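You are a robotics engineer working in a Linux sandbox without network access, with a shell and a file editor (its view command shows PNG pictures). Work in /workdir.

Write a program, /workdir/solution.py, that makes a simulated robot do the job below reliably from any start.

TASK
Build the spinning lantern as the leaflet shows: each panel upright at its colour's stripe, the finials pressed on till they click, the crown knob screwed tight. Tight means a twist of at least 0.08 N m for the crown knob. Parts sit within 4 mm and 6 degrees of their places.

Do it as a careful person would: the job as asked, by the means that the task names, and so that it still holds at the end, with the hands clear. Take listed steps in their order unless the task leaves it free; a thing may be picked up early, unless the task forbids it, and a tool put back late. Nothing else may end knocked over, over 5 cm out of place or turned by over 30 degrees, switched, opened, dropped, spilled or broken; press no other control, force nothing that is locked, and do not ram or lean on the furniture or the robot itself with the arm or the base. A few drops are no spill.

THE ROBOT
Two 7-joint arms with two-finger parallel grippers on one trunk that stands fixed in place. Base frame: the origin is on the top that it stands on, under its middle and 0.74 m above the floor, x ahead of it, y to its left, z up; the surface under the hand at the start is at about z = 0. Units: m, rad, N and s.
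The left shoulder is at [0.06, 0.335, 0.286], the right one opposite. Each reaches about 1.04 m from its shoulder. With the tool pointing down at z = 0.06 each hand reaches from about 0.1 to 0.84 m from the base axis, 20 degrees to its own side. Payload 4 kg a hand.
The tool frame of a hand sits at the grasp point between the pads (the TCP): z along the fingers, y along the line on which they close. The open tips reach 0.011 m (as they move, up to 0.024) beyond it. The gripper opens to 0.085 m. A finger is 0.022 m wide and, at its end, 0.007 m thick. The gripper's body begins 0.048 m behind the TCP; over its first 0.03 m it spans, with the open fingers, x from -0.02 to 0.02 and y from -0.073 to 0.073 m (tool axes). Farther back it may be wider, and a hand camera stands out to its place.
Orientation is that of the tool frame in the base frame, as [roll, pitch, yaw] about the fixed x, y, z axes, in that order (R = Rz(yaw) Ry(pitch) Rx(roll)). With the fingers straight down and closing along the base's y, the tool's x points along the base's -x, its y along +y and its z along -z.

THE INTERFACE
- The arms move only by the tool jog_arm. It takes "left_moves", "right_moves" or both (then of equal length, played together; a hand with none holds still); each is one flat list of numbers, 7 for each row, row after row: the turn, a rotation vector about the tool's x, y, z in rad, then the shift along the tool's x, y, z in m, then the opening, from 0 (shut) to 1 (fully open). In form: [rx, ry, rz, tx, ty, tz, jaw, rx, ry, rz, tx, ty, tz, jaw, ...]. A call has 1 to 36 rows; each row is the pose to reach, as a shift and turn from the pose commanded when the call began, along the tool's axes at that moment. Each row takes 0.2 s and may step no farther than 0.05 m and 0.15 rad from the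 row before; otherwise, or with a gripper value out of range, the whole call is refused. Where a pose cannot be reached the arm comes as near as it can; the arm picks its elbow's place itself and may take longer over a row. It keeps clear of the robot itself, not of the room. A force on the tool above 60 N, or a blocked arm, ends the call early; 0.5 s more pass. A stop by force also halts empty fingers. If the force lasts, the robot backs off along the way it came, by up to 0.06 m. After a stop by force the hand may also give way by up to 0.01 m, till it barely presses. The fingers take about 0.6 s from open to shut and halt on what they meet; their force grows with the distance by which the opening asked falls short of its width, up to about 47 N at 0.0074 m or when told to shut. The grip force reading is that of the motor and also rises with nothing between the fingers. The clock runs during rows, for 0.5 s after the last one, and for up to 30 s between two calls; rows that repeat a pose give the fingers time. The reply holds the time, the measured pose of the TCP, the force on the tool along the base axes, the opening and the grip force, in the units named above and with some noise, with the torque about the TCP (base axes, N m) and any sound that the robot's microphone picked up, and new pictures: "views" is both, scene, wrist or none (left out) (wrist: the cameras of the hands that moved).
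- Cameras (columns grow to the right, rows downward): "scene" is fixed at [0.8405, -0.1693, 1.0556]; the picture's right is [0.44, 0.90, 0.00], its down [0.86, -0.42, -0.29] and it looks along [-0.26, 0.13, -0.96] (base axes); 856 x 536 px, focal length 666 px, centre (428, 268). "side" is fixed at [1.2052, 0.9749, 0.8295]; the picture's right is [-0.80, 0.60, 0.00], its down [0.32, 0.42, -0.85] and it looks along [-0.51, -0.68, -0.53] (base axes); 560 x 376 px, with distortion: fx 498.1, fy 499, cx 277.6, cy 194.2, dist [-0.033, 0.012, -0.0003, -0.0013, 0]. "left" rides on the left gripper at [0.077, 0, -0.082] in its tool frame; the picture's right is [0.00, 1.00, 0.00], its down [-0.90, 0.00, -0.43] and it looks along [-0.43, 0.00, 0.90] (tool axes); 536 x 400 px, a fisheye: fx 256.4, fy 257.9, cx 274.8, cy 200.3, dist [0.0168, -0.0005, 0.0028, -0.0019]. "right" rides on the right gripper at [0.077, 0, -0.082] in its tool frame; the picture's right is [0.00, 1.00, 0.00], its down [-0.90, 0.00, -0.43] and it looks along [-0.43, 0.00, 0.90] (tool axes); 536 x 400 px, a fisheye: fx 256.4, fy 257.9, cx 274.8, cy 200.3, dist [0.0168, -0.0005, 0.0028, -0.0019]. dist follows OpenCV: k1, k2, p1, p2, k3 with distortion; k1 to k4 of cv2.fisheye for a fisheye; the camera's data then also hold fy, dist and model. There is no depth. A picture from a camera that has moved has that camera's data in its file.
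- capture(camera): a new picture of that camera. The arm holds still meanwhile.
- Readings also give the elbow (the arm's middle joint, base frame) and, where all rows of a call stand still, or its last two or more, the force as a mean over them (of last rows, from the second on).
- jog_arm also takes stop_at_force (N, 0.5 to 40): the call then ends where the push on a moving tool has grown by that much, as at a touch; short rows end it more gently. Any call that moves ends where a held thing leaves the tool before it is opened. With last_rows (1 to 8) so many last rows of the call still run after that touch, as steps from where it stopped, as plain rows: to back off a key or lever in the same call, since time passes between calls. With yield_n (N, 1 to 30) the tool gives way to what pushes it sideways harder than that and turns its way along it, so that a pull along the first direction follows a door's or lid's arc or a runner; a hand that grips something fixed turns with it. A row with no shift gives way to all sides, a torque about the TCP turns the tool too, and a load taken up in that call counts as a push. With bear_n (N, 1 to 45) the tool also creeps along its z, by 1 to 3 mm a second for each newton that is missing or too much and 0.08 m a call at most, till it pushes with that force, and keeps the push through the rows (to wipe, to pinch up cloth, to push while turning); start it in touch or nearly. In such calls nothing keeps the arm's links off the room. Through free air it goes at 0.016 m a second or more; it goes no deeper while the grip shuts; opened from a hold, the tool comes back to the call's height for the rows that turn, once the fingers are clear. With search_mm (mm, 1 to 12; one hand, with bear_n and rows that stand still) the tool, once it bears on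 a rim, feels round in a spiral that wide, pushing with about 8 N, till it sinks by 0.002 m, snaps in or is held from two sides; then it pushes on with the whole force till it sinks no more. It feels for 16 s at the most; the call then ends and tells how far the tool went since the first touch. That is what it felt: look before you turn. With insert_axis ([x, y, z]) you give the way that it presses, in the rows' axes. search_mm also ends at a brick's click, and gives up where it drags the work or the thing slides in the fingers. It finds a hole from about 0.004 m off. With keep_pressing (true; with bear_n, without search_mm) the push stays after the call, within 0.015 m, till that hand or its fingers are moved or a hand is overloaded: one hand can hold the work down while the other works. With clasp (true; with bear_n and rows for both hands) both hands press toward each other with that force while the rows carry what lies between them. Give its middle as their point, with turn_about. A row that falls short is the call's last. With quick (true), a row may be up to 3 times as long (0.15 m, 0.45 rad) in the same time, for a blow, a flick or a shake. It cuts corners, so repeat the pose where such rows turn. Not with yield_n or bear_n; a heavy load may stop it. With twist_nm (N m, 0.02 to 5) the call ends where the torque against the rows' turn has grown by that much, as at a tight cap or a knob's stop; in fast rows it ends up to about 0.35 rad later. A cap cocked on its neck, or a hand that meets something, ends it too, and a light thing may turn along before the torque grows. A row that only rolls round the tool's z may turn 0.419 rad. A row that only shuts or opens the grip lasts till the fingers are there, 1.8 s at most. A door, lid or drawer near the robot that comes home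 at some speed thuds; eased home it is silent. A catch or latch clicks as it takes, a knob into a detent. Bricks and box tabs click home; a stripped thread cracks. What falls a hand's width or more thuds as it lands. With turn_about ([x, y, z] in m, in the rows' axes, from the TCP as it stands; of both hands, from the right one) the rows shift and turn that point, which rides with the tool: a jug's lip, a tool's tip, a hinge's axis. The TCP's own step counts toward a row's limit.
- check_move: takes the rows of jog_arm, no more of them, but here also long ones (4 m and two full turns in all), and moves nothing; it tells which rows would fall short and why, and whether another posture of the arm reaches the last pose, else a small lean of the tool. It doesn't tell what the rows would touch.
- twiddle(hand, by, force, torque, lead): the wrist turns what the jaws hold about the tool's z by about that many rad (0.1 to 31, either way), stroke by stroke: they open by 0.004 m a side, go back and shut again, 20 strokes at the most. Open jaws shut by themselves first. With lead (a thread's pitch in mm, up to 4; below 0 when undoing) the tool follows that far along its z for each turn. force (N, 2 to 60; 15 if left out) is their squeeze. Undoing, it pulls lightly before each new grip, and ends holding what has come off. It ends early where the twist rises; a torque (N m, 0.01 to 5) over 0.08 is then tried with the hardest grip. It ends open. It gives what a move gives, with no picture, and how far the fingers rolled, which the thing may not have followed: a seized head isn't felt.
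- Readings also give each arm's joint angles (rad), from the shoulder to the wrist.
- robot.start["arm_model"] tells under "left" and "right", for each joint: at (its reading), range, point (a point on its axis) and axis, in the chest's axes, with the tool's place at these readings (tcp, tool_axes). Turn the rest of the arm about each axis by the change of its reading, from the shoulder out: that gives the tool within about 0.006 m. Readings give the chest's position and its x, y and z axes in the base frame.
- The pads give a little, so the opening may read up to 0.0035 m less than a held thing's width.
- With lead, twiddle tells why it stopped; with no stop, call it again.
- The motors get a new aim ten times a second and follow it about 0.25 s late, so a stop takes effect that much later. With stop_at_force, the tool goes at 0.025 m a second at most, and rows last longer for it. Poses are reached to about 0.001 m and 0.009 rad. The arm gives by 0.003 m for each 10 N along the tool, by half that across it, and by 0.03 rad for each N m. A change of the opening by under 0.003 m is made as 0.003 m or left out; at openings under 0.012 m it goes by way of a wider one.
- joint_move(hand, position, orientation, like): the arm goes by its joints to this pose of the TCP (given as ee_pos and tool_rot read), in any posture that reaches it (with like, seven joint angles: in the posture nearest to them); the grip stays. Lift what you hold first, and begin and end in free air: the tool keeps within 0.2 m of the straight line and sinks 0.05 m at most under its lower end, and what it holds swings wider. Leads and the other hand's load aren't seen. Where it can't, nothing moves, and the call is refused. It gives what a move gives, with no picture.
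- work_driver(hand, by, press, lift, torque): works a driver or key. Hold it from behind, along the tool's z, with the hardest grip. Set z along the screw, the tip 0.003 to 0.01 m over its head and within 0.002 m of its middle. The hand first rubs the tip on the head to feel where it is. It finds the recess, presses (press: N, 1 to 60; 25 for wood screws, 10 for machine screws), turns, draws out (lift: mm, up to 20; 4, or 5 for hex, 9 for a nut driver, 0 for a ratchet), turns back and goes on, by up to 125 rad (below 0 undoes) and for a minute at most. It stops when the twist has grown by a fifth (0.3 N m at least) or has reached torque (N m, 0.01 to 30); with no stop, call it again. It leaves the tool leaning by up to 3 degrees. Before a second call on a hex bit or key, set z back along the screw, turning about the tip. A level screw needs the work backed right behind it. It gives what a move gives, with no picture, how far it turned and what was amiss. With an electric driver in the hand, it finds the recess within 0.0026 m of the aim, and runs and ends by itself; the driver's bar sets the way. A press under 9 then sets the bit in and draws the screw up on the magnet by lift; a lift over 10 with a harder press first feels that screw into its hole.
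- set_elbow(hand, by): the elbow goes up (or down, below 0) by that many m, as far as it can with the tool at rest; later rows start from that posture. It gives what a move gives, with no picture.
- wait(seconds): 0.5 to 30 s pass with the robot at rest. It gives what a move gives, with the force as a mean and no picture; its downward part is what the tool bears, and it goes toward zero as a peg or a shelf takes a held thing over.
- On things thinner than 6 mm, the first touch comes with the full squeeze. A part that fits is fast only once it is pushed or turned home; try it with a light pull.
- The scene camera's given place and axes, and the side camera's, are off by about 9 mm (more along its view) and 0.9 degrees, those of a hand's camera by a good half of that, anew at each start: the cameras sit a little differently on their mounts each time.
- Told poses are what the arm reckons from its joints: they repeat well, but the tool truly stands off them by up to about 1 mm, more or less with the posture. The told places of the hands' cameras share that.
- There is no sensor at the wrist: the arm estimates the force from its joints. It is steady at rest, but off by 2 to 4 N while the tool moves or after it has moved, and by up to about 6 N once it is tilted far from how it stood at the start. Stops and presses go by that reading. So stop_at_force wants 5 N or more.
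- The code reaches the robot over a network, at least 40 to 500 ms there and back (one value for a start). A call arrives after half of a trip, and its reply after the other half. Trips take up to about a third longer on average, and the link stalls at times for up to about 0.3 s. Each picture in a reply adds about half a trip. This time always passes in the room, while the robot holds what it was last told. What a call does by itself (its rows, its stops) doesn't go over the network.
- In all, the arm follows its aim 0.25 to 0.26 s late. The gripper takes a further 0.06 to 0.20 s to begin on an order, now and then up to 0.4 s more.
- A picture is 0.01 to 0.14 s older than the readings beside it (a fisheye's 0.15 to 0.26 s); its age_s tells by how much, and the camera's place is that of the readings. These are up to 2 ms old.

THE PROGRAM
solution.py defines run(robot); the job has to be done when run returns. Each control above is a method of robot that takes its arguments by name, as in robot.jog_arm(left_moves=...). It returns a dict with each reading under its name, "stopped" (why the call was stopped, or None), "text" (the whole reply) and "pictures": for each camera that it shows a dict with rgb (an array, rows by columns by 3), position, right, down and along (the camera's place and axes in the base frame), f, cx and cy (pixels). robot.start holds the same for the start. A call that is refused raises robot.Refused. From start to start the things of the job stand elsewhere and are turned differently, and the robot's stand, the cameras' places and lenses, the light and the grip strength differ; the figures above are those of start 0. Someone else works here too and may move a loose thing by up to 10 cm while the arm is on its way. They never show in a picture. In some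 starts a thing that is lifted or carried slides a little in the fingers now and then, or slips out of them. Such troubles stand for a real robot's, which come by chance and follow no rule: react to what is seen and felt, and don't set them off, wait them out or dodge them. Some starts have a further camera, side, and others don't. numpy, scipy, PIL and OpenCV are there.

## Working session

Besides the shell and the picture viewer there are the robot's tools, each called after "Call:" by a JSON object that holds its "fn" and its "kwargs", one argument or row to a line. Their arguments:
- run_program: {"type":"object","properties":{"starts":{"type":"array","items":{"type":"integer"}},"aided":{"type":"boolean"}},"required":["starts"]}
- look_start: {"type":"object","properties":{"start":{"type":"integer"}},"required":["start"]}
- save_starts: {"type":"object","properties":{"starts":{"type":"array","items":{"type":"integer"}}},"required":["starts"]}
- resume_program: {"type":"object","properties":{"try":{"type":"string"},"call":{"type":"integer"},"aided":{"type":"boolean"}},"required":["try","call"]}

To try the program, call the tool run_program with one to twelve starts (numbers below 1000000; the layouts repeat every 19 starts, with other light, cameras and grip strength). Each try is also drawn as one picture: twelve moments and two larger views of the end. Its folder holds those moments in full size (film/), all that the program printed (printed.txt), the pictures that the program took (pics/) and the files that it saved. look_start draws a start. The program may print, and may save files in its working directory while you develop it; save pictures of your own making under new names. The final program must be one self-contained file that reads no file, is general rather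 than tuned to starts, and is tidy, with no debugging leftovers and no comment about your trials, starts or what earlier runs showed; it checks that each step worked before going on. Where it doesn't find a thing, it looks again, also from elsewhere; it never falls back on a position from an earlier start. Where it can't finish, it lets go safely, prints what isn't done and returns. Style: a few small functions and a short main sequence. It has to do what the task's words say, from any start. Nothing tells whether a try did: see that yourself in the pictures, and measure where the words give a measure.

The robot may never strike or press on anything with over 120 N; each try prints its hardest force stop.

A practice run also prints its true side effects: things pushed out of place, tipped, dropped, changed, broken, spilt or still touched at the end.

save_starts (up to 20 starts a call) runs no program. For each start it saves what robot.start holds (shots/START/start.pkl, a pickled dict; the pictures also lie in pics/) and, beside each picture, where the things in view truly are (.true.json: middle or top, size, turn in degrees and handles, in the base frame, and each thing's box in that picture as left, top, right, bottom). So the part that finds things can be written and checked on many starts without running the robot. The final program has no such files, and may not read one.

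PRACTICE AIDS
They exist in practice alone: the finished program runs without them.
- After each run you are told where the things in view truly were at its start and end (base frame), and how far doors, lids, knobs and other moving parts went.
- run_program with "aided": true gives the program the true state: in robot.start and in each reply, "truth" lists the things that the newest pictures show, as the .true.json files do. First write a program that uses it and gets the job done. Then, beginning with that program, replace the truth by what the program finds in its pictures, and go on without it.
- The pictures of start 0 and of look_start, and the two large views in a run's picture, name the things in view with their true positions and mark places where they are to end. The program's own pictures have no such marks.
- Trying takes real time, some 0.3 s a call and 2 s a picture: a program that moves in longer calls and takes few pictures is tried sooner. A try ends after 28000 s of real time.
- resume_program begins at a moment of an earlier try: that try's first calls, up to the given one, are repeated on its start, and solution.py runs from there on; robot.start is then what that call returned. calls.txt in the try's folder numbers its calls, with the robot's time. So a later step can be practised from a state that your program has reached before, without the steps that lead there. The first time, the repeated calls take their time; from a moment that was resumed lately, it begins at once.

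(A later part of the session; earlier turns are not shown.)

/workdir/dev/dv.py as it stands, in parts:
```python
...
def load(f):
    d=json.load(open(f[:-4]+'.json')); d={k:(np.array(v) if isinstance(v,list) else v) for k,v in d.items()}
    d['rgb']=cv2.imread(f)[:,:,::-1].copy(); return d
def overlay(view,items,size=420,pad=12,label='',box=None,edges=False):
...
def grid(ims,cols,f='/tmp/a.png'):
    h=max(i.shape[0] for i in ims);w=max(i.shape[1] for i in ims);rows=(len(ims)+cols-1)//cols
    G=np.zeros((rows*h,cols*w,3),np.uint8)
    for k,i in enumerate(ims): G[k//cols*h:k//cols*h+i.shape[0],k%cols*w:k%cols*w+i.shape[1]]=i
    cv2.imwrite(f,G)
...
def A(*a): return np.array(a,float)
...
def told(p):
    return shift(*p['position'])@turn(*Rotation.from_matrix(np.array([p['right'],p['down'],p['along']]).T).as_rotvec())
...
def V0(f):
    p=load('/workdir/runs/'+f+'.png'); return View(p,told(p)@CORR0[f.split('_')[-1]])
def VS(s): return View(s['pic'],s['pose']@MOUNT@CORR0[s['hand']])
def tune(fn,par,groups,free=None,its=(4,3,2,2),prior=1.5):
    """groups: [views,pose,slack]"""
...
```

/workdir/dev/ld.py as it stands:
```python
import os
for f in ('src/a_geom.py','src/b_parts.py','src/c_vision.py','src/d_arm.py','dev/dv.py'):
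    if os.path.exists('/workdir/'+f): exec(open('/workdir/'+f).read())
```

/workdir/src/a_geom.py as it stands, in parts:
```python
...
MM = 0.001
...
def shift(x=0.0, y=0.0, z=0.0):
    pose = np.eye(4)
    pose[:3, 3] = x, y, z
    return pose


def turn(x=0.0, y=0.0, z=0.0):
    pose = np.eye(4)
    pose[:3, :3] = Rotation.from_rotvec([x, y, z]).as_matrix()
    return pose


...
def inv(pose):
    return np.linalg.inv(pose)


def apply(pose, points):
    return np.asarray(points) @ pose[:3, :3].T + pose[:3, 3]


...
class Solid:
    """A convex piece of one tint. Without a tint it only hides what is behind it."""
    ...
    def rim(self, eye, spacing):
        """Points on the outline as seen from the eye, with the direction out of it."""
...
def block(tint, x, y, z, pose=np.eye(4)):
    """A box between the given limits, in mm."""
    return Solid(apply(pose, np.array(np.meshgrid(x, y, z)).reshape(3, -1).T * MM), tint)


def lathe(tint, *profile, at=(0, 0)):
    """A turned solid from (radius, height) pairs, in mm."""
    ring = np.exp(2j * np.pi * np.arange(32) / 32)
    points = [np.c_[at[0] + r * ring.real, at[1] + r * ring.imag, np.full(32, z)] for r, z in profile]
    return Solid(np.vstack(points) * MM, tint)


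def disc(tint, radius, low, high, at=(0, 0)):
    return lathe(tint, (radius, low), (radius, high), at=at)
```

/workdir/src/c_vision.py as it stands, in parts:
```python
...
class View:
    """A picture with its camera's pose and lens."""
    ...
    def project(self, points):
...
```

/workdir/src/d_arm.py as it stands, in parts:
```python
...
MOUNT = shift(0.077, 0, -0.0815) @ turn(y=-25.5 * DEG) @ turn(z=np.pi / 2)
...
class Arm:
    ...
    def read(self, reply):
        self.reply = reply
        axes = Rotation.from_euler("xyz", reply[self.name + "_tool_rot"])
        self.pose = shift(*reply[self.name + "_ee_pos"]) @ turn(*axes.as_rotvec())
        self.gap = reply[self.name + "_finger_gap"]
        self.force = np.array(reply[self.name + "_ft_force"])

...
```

View /tmp/a.png

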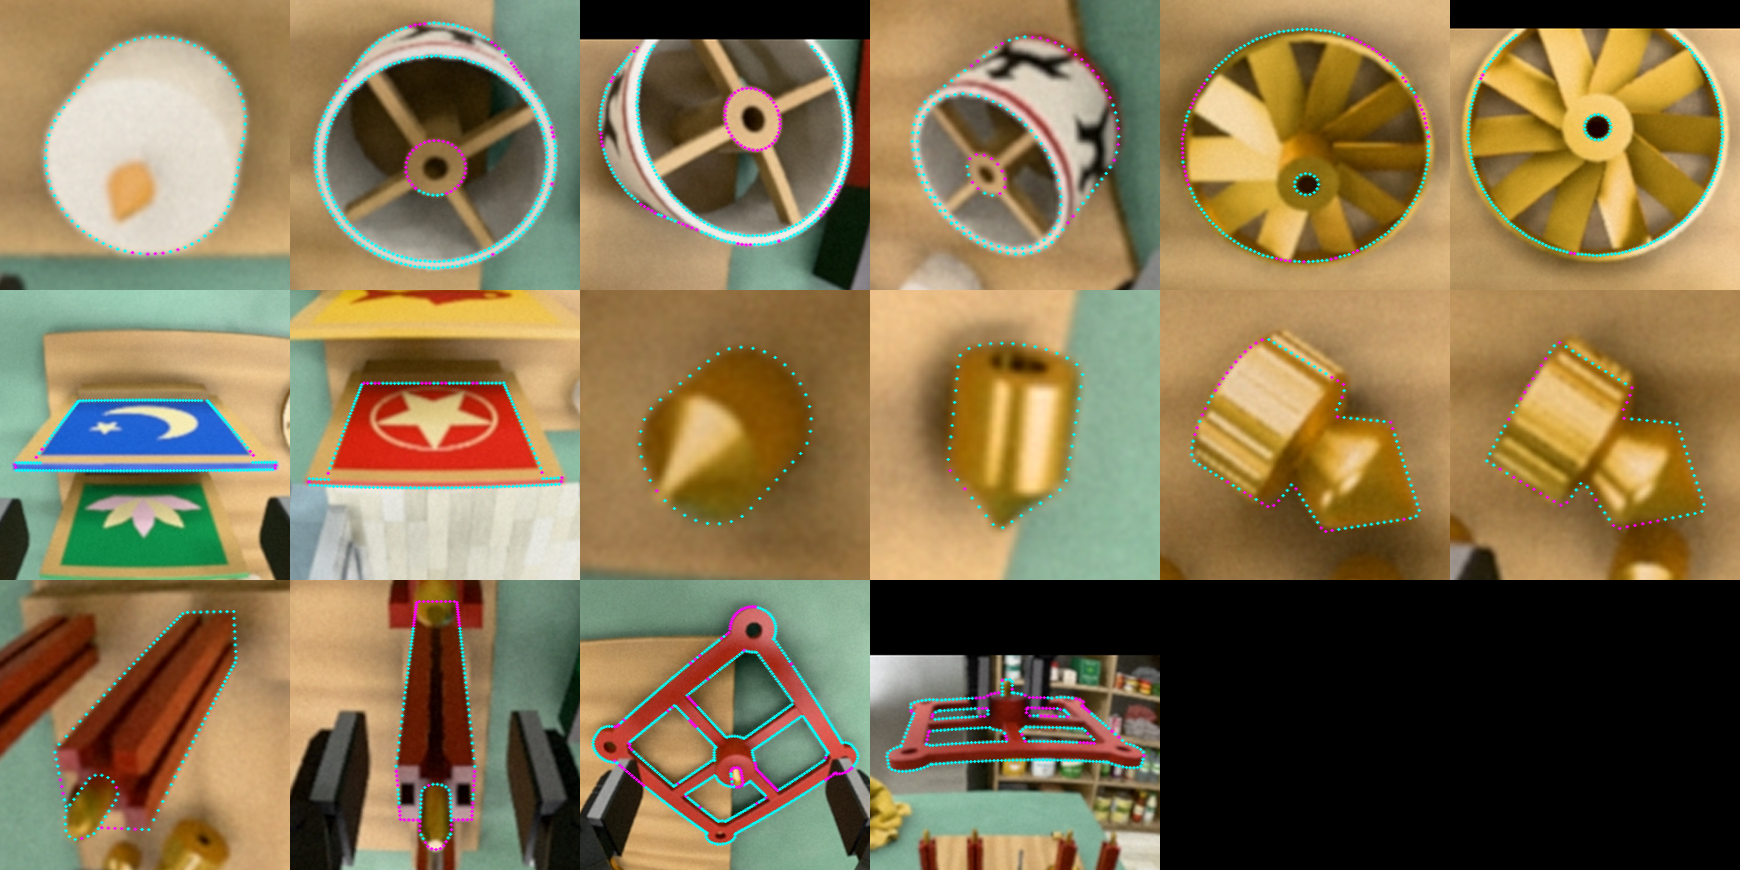

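```bash
cd /workdir
cat > src/b_parts.py <<'E'

# ---------------------------------------------------------------- the parts (sizes in mm, origin under the middle)

class Part:
    """A kind of part: its solids, and the turn about its z after which it looks the same (0 if round)."""

    def __init__(self, name, solids, period=0.0, stands_at=4):
        self.name, self.solids, self.period, self.stands_at = name, solids, period, stands_at * MM


QUARTERS = [turn(z=k * np.pi / 2) for k in range(4)]
STRIPES = dict(zip(("yellow", "green", "blue", "red"), QUARTERS))
CORNERS = [(55, 55), (-55, 55), (-55, -55), (55, -55)]

PLINTH = Part("plinth", [block(None, (-78, 78), (-78, 78), (0, 25.9))]
              + [block(tint, (61, 75), (-42, 42), (25.9, 26), side) for tint, side in STRIPES.items()], 2 * np.pi, 0)
LIGHT = Part("tea light", [disc("white", 15, 0, 21.5), lathe(None, (2, 21), (3.5, 26), (0.5, 34))])
SPINDLE = Part("spindle", [disc("steel", 5, 0, 59), disc("white", 8, 59, 62), lathe("steel", (2.5, 62), (2.5, 115), (1, 119))], 0, 8)
DRUM = Part("drum", [disc("white", 28.5, 0, 39.9), disc("dark", 26.5, 39.9, 39.95), disc("bright", 7, 39.95, 40), disc("dark", 3, 40, 40.05)])
VANE = Part("vane wheel", [disc("gold", 35, 0, 6), disc(None, 8, 0, 20), disc("dark", 3, 20, 20.05)])
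POST = Part("post", [block(None, (-5, 5), (-5, 5), (0, 16)), block("red", (-9, 9), (-9, 9), (16, 127.5)),
                     lathe("gold", (3.5, 127.5), (3.5, 139), (1.9, 143))], np.pi / 2, 10)
PANELS = {tint: Part(tint + " panel", [block(None, (-1.5, 1.5), (-49, 49), (0, 104.9)), block(tint, (-1.55, 1.55), (-42, 42), (7, 98)),
                                       block(tint, (-1.5, 1.5), (-49, 49), (104.9, 105))], np.pi, 8)
          for tint in ("blue", "green", "yellow", "red")}
ROOF = Part("roof frame", [disc("red", 12, 0, 20), disc("gold", 3, 20, 30)]
            + [disc("red", 11.5, 0, 6, at=corner) for corner in CORNERS]
            + [block("red", x, y, (0, 6), side) for side in QUARTERS for x, y in (((49.2, 60.8), (-55, 55)), ((0, 55), (-3.5, 3.5)))], np.pi / 2, 8)
FINIAL = Part("finial", [lathe("gold", (8, 0), (8, 14), (0.7, 22))])
KNOB = Part("crown knob", [disc("gold", 12.8, 0, 15), lathe("gold", (6, 15), (10.8, 25.5), (0.7, 37.5))])


def finger_reach(gap):
    """How far the finger tips stand beyond the TCP; they swing forward as they close."""
    return 57.15 * MM * np.sqrt(1 - ((gap / 2 - 5 * MM) / (57.15 * MM)) ** 2) - 32.6 * MM


def gripper(gap):
    """The hand in its tool frame: fingers, body, camera and wrist."""
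    tip, pad = finger_reach(gap) / MM, gap / 2 / MM
    solids = [block(None, (-20, 20), (-73, 73), (-78, -48)), disc(None, 47, -260, -78), block(None, (30, 100), (-24, 24), (-125, -74))]
    for side in QUARTERS[::2]:
        for section in ([(11, 0, 7, 0), (11, 0, 14, -38)], [(14, 1, 20, -34), (19.5, -5, 36, -62)]):
            corners = [(x, pad + y, tip + z) for half, inner, outer, z in section for x in (-half, half) for y in (inner, outer)]
            solids.append(Solid(apply(side, np.array(corners) * MM), None))
    return solids

E
cat > /tmp/t6.py <<'E'
exec(open('/workdir/dev/ld.py').read())
S=pickle.load(open('/workdir/runs/004_start0/shots.pkl','rb'))
ims=[]
def draw(v,solids,pose,im):
    eye=apply(inv(pose),v.pose[:3,3])
    for s in solids:
        p,_=s.rim(eye,.01)
        for q in v.project(apply(pose,p)): cv2.circle(im,(int(q[0]*16),int(q[1]*16)),12,(255,255,0),-1,cv2.LINE_AA,4)
for i in (13,14,7):
    s=S[i];v=VS(s);im=s['pic']['rgb'][:,:,::-1].copy();im=(255*(im/255)**.6).astype(np.uint8);draw(v,gripper(s['gap'])[:1]+gripper(s['gap'])[3:],s['pose'],im);ims.append(im[170:])
for f,i in (('shots/0/pics/000_scene',0),('shots/0/pics/000_side',0),('shots/16/pics/000_scene',16)):
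    p=load('/workdir/'+f+'.png');v=View(p,told(p));d=pickle.load(open(f'/workdir/shots/{i}/start.pkl','rb'))
    T=shift(*d['right_ee_pos'])@turn(*Rotation.from_euler('xyz',d['right_tool_rot']).as_rotvec())
    c=v.project(apply(T,A(0,0,-.08))).astype(int); sc=5 if 'side' in f else 2.5; h=int(200/sc); 
    M=np.array([[sc,0,268-sc*c[0]],[0,sc,200-sc*c[1]]]); im=cv2.warpAffine(p['rgb'][:,:,::-1],M,(536,400),flags=cv2.INTER_CUBIC)
    v.focal=v.focal*sc;v.centre=v.centre*sc+M[:,2]; draw(v,gripper(.085),T,im); ims.append(im)
grid(ims[:3],3,'/tmp/b.png');grid(ims[3:],3);cv2.imwrite('/tmp/a.png',np.vstack([cv2.imread('/tmp/b.png'),cv2.imread('/tmp/a.png')]))
for i in range(19):
    o=[]
    for h in('left','right'):
        im=load(f'/workdir/shots/{i}/pics/000_{h}.png')['rgb'][30:200,100:430].reshape(-1,3).astype(float)
        m=(im[:,1]>im[:,0]*1.12)&(im[:,1]>im[:,2]*1.02)&(im[:,0]>im[:,1]*.6); c=np.median(im[m],0); o.append('%3.0f %.2f %.2f'%(c[1],c[0]/c[1],c[2]/c[1]))
    print(i,o,end=' ' if i%2==0 else '\n')
E
python3 /tmp/t6.py
```

```text
Traceback (most recent call last):
  File "/tmp/t6.py", line 15, in <module>
    M=np.array([[sc,0,268-sc*c[0]],[0,sc,200-sc*c[1]]]); im=cv2.warpAffine(p['rgb'][:,:,::-1],M,(536,400),flags=cv2.INTER_CUBIC)
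                                                            ~~~~~~~~~~~~~~^^^^^^^^^^^^^^^^^^^^^^^^^^^^^^^^^^^^^^^^^^^^^^^^^^^^^^
cv2.error: OpenCV(4.12.0) /io/opencv/modules/imgproc/src/imgwarp.cpp:2729: error: (-215:Assertion failed) (M0.type() == CV_32F || M0.type() == CV_64F) && M0.rows == 2 && M0.cols == 3 in function 'warpAffine'
```

View /tmp/a.png

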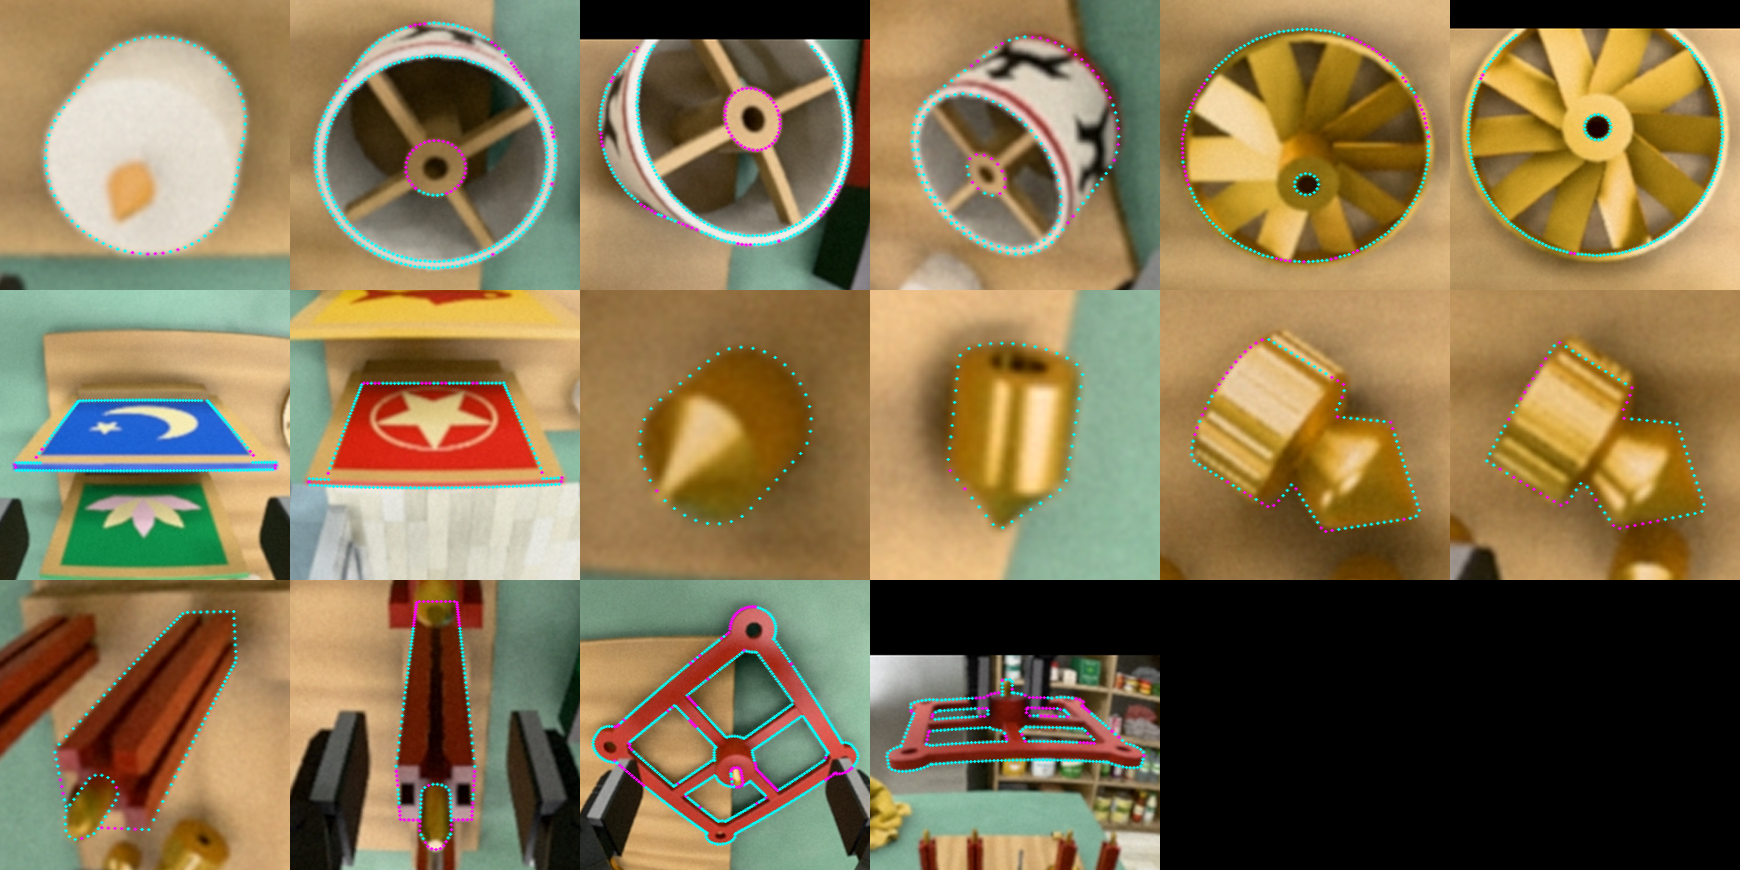

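```bash
cd /workdir; sed -i 's/sc=5 if/sc=5. if/' /tmp/t6.py; python3 /tmp/t6.py
```

```text
0 ['154 0.77 0.84', '154 0.74 0.86'] 1 ['166 0.74 0.85', '168 0.75 0.84']
2 ['151 0.76 0.81', '154 0.73 0.83'] 3 ['191 0.78 0.82', '174 0.74 0.83']
4 ['167 0.82 0.81', '157 0.77 0.80'] 5 ['197 0.75 0.85', '174 0.76 0.85']
6 ['149 0.73 0.85', '167 0.72 0.87'] 7 ['174 0.78 0.80', '153 0.76 0.82']
8 ['147 0.78 0.82', '183 0.75 0.83'] 9 ['170 0.74 0.86', '164 0.75 0.85']
10 ['152 0.76 0.80', '200 0.78 0.82'] 11 ['192 0.75 0.84', '153 0.74 0.84']
12 ['166 0.66 0.89', '154 0.75 0.84'] 13 ['165 0.75 0.88', '137 0.74 0.85']
14 ['155 0.73 0.85', '164 0.74 0.80'] 15 ['172 0.76 0.81', '186 0.76 0.84']
16 ['186 0.74 0.86', '175 0.73 0.89'] 17 ['174 0.76 0.84', '171 0.75 0.84']
18 ['149 0.81 0.81', '162 0.78 0.81'] 
```

View /tmp/a.png

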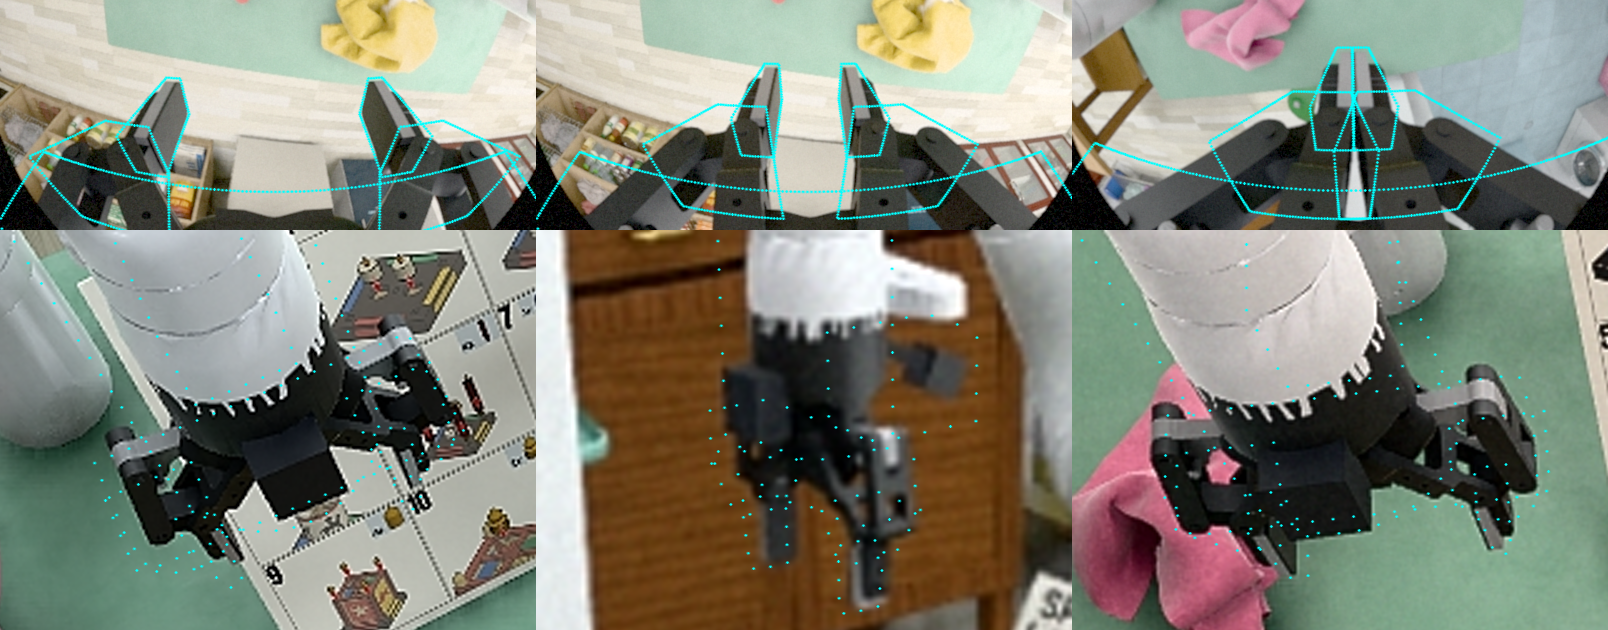

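```bash
cd /workdir && ls -la . src dev runs && cat src/a_geom.py src/b_parts.py
```

```text
.:
total 56
drwxr-xr-x  8 agent agent  4096 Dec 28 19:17 .
drwxr-xr-x 22 root  root   4096 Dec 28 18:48 ..
drwxr-xr-x  2 agent agent  4096 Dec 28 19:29 dev
drwxr-xr-x  2 agent agent  4096 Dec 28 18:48 pics
drwxr-xr-x  5 agent agent  4096 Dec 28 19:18 runs
drwxr-xr-x 21 agent agent  4096 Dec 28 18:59 shots
-rw-r--r--  1 agent agent 16949 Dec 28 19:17 solution.py
drwxr-xr-x  2 agent agent  4096 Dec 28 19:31 src
drwxr-xr-x  3 agent agent  4096 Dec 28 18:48 start0

dev:
total 40
drwxr-xr-x 2 agent agent 4096 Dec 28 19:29 .
drwxr-xr-x 8 agent agent 4096 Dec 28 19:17 ..
-rw-r--r-- 1 agent agent 1663 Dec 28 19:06 base0.py
-rw-r--r-- 1 agent agent  457 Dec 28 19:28 corr0.pkl
-rw-r--r-- 1 agent agent  721 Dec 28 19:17 dbg.py
-rw-r--r-- 1 agent agent 4577 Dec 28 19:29 dv.py
-rw-r--r-- 1 agent agent  171 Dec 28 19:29 ld.py
-rw-r--r-- 1 agent agent  754 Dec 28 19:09 mont.py
-rw-r--r-- 1 agent agent 2176 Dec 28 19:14 v0.py

runs:
total 20
drwxr-xr-x 5 agent agent 4096 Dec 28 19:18 .
drwxr-xr-x 8 agent agent 4096 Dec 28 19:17 ..
drwxr-xr-x 4 agent agent 4096 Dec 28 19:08 002_start0
drwxr-xr-x 4 agent agent 4096 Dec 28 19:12 003_start0
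drwxr-xr-x 4 agent agent 4096 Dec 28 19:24 004_start0

src:
total 28
drwxr-xr-x 2 agent agent 4096 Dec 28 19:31 .
drwxr-xr-x 8 agent agent 4096 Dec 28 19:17 ..
-rw-r--r-- 1 agent agent 3794 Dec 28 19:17 a_geom.py
-rw-r--r-- 1 agent agent 3050 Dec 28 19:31 b_parts.py
-rw-r--r-- 1 agent agent 7126 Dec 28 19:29 c_vision.py
-rw-r--r-- 1 agent agent 3132 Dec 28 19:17 d_arm.py
"""Builds the spinning lantern, step by step as its leaflet shows.

Every part is a few convex solids. Their outlines are fitted to the hand cameras' pictures, which
gives each part's pose where it lies, in the fingers and on the lantern.
"""
import cv2
import numpy as np
from scipy.optimize import least_squares
from scipy.spatial import ConvexHull
from scipy.spatial.transform import Rotation

MM = 0.001
DEG = np.pi / 180
UP = np.array([0.0, 0.0, 1.0])


# ---------------------------------------------------------------- poses (4 x 4 matrices)

def unit(v):
    return v / (np.linalg.norm(v, axis=-1, keepdims=True) + 1e-12)


def shift(x=0.0, y=0.0, z=0.0):
    pose = np.eye(4)
    pose[:3, 3] = x, y, z
    return pose


def turn(x=0.0, y=0.0, z=0.0):
    pose = np.eye(4)
    pose[:3, :3] = Rotation.from_rotvec([x, y, z]).as_matrix()
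    return pose


def from_six(six):
    return shift(*six[:3]) @ turn(*six[3:])


def to_six(pose):
    return np.r_[pose[:3, 3], Rotation.from_matrix(pose[:3, :3]).as_rotvec()]


def inv(pose):
    return np.linalg.inv(pose)


def apply(pose, points):
    return np.asarray(points) @ pose[:3, :3].T + pose[:3, 3]


def yaw_of(pose):
    return np.arctan2(pose[1, 0] - pose[0, 1], pose[0, 0] + pose[1, 1])


def tilt_of(pose):
    return np.arccos(np.clip(pose[2, 2], -1, 1))


def wrap(angle, period=2 * np.pi):
    return (angle + period / 2) % period - period / 2


# ---------------------------------------------------------------- convex solids

class Solid:
    """A convex piece of one tint. Without a tint it only hides what is behind it."""

    def __init__(self, points, tint):
        self.points, self.tint = np.asarray(points, float), tint
        self.planes = np.unique(ConvexHull(self.points).equations.round(7), axis=0)

    def entry(self, eye, rays):
        """How far each ray goes till it enters the solid (infinite if it misses)."""
        speed = rays @ self.planes[:, :3].T
        reach = -(self.planes[:, :3] @ eye + self.planes[:, 3]) / np.where(np.abs(speed) < 1e-9, 1e-9, speed)
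        first = np.where(speed <= -1e-9, reach, -np.inf).max(1)
        last = np.where(speed > -1e-9, reach, np.inf).min(1)
        return np.where((first <= last) & (last > 0), first, np.inf)

    def rim(self, eye, spacing):
        """Points on the outline as seen from the eye, with the direction out of it."""
        rays = self.points - eye
        ahead = unit(rays.mean(0))
        across = np.linalg.svd(ahead[None])[2][1:]
        flat = rays @ across.T / np.maximum(rays @ ahead, 1e-3)[:, None]
        order = cv2.convexHull(flat.astype(np.float32), returnPoints=False).ravel()
        loop = self.points[np.r_[order, order[0]]]
        steps = np.linalg.norm(np.diff(unit(loop - eye), axis=0), axis=1) + 1e-9
        along = np.r_[0, np.cumsum(steps)]
        at = np.linspace(0, along[-1], max(12, int(along[-1] / spacing)), endpoint=False) + 1e-6
        side = np.searchsorted(along, at) - 1
        edge = loop[side + 1] - loop[side]
        points = loop[side] + edge * ((at - along[side]) / steps[side])[:, None]
        out = unit(np.cross(points - eye, edge))
        return points, out * np.sign(-out @ ahead)[:, None]


def block(tint, x, y, z, pose=np.eye(4)):
    """A box between the given limits, in mm."""
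    return Solid(apply(pose, np.array(np.meshgrid(x, y, z)).reshape(3, -1).T * MM), tint)


def lathe(tint, *profile, at=(0, 0)):
    """A turned solid from (radius, height) pairs, in mm."""
    ring = np.exp(2j * np.pi * np.arange(32) / 32)
    points = [np.c_[at[0] + r * ring.real, at[1] + r * ring.imag, np.full(32, z)] for r, z in profile]
    return Solid(np.vstack(points) * MM, tint)


def disc(tint, radius, low, high, at=(0, 0)):
    return lathe(tint, (radius, low), (radius, high), at=at)


# ---------------------------------------------------------------- the parts (sizes in mm, origin under the middle)

class Part:
    """A kind of part: its solids, and the turn about its z after which it looks the same (0 if round)."""

    def __init__(self, name, solids, period=0.0, stands_at=4):
        self.name, self.solids, self.period, self.stands_at = name, solids, period, stands_at * MM


QUARTERS = [turn(z=k * np.pi / 2) for k in range(4)]
STRIPES = dict(zip(("yellow", "green", "blue", "red"), QUARTERS))
CORNERS = [(55, 55), (-55, 55), (-55, -55), (55, -55)]

PLINTH = Part("plinth", [block(None, (-78, 78), (-78, 78), (0, 25.9))]
              + [block(tint, (61, 75), (-42, 42), (25.9, 26), side) for tint, side in STRIPES.items()], 2 * np.pi, 0)
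LIGHT = Part("tea light", [disc("white", 15, 0, 21.5), lathe(None, (2, 21), (3.5, 26), (0.5, 34))])
SPINDLE = Part("spindle", [disc("steel", 5, 0, 59), disc("white", 8, 59, 62), lathe("steel", (2.5, 62), (2.5, 115), (1, 119))], 0, 8)
DRUM = Part("drum", [disc("white", 28.5, 0, 39.9), disc("dark", 26.5, 39.9, 39.95), disc("bright", 7, 39.95, 40), disc("dark", 3, 40, 40.05)])
VANE = Part("vane wheel", [disc("gold", 35, 0, 6), disc(None, 8, 0, 20), disc("dark", 3, 20, 20.05)])
POST = Part("post", [block(None, (-5, 5), (-5, 5), (0, 16)), block("red", (-9, 9), (-9, 9), (16, 127.5)),
                     lathe("gold", (3.5, 127.5), (3.5, 139), (1.9, 143))], np.pi / 2, 10)
PANELS = {tint: Part(tint + " panel", [block(None, (-1.5, 1.5), (-49, 49), (0, 104.9)), block(tint, (-1.55, 1.55), (-42, 42), (7, 98)),
                                       block(tint, (-1.5, 1.5), (-49, 49), (104.9, 105))], np.pi, 8)
          for tint in ("blue", "green", "yellow", "red")}
ROOF = Part("roof frame", [disc("red", 12, 0, 20), disc("gold", 3, 20, 30)]
            + [disc("red", 11.5, 0, 6, at=corner) for corner in CORNERS]
            + [block("red", x, y, (0, 6), side) for side in QUARTERS for x, y in (((49.2, 60.8), (-55, 55)), ((0, 55), (-3.5, 3.5)))], np.pi / 2, 8)
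FINIAL = Part("finial", [lathe("gold", (8, 0), (8, 14), (0.7, 22))])
KNOB = Part("crown knob", [disc("gold", 12.8, 0, 15), lathe("gold", (6, 15), (10.8, 25.5), (0.7, 37.5))])


def finger_reach(gap):
    """How far the finger tips stand beyond the TCP; they swing forward as they close."""
    return 57.15 * MM * np.sqrt(1 - ((gap / 2 - 5 * MM) / (57.15 * MM)) ** 2) - 32.6 * MM


def gripper(gap):
    """The hand in its tool frame: fingers, body, camera and wrist."""
    tip, pad = finger_reach(gap) / MM, gap / 2 / MM
    solids = [block(None, (-20, 20), (-73, 73), (-78, -48)), disc(None, 47, -260, -78), block(None, (30, 100), (-24, 24), (-125, -74))]
    for side in QUARTERS[::2]:
        for section in ([(11, 0, 7, 0), (11, 0, 14, -38)], [(14, 1, 20, -34), (19.5, -5, 36, -62)]):
            corners = [(x, pad + y, tip + z) for half, inner, outer, z in section for x in (-half, half) for y in (inner, outer)]
            solids.append(Solid(apply(side, np.array(corners) * MM), None))
    return solids
```

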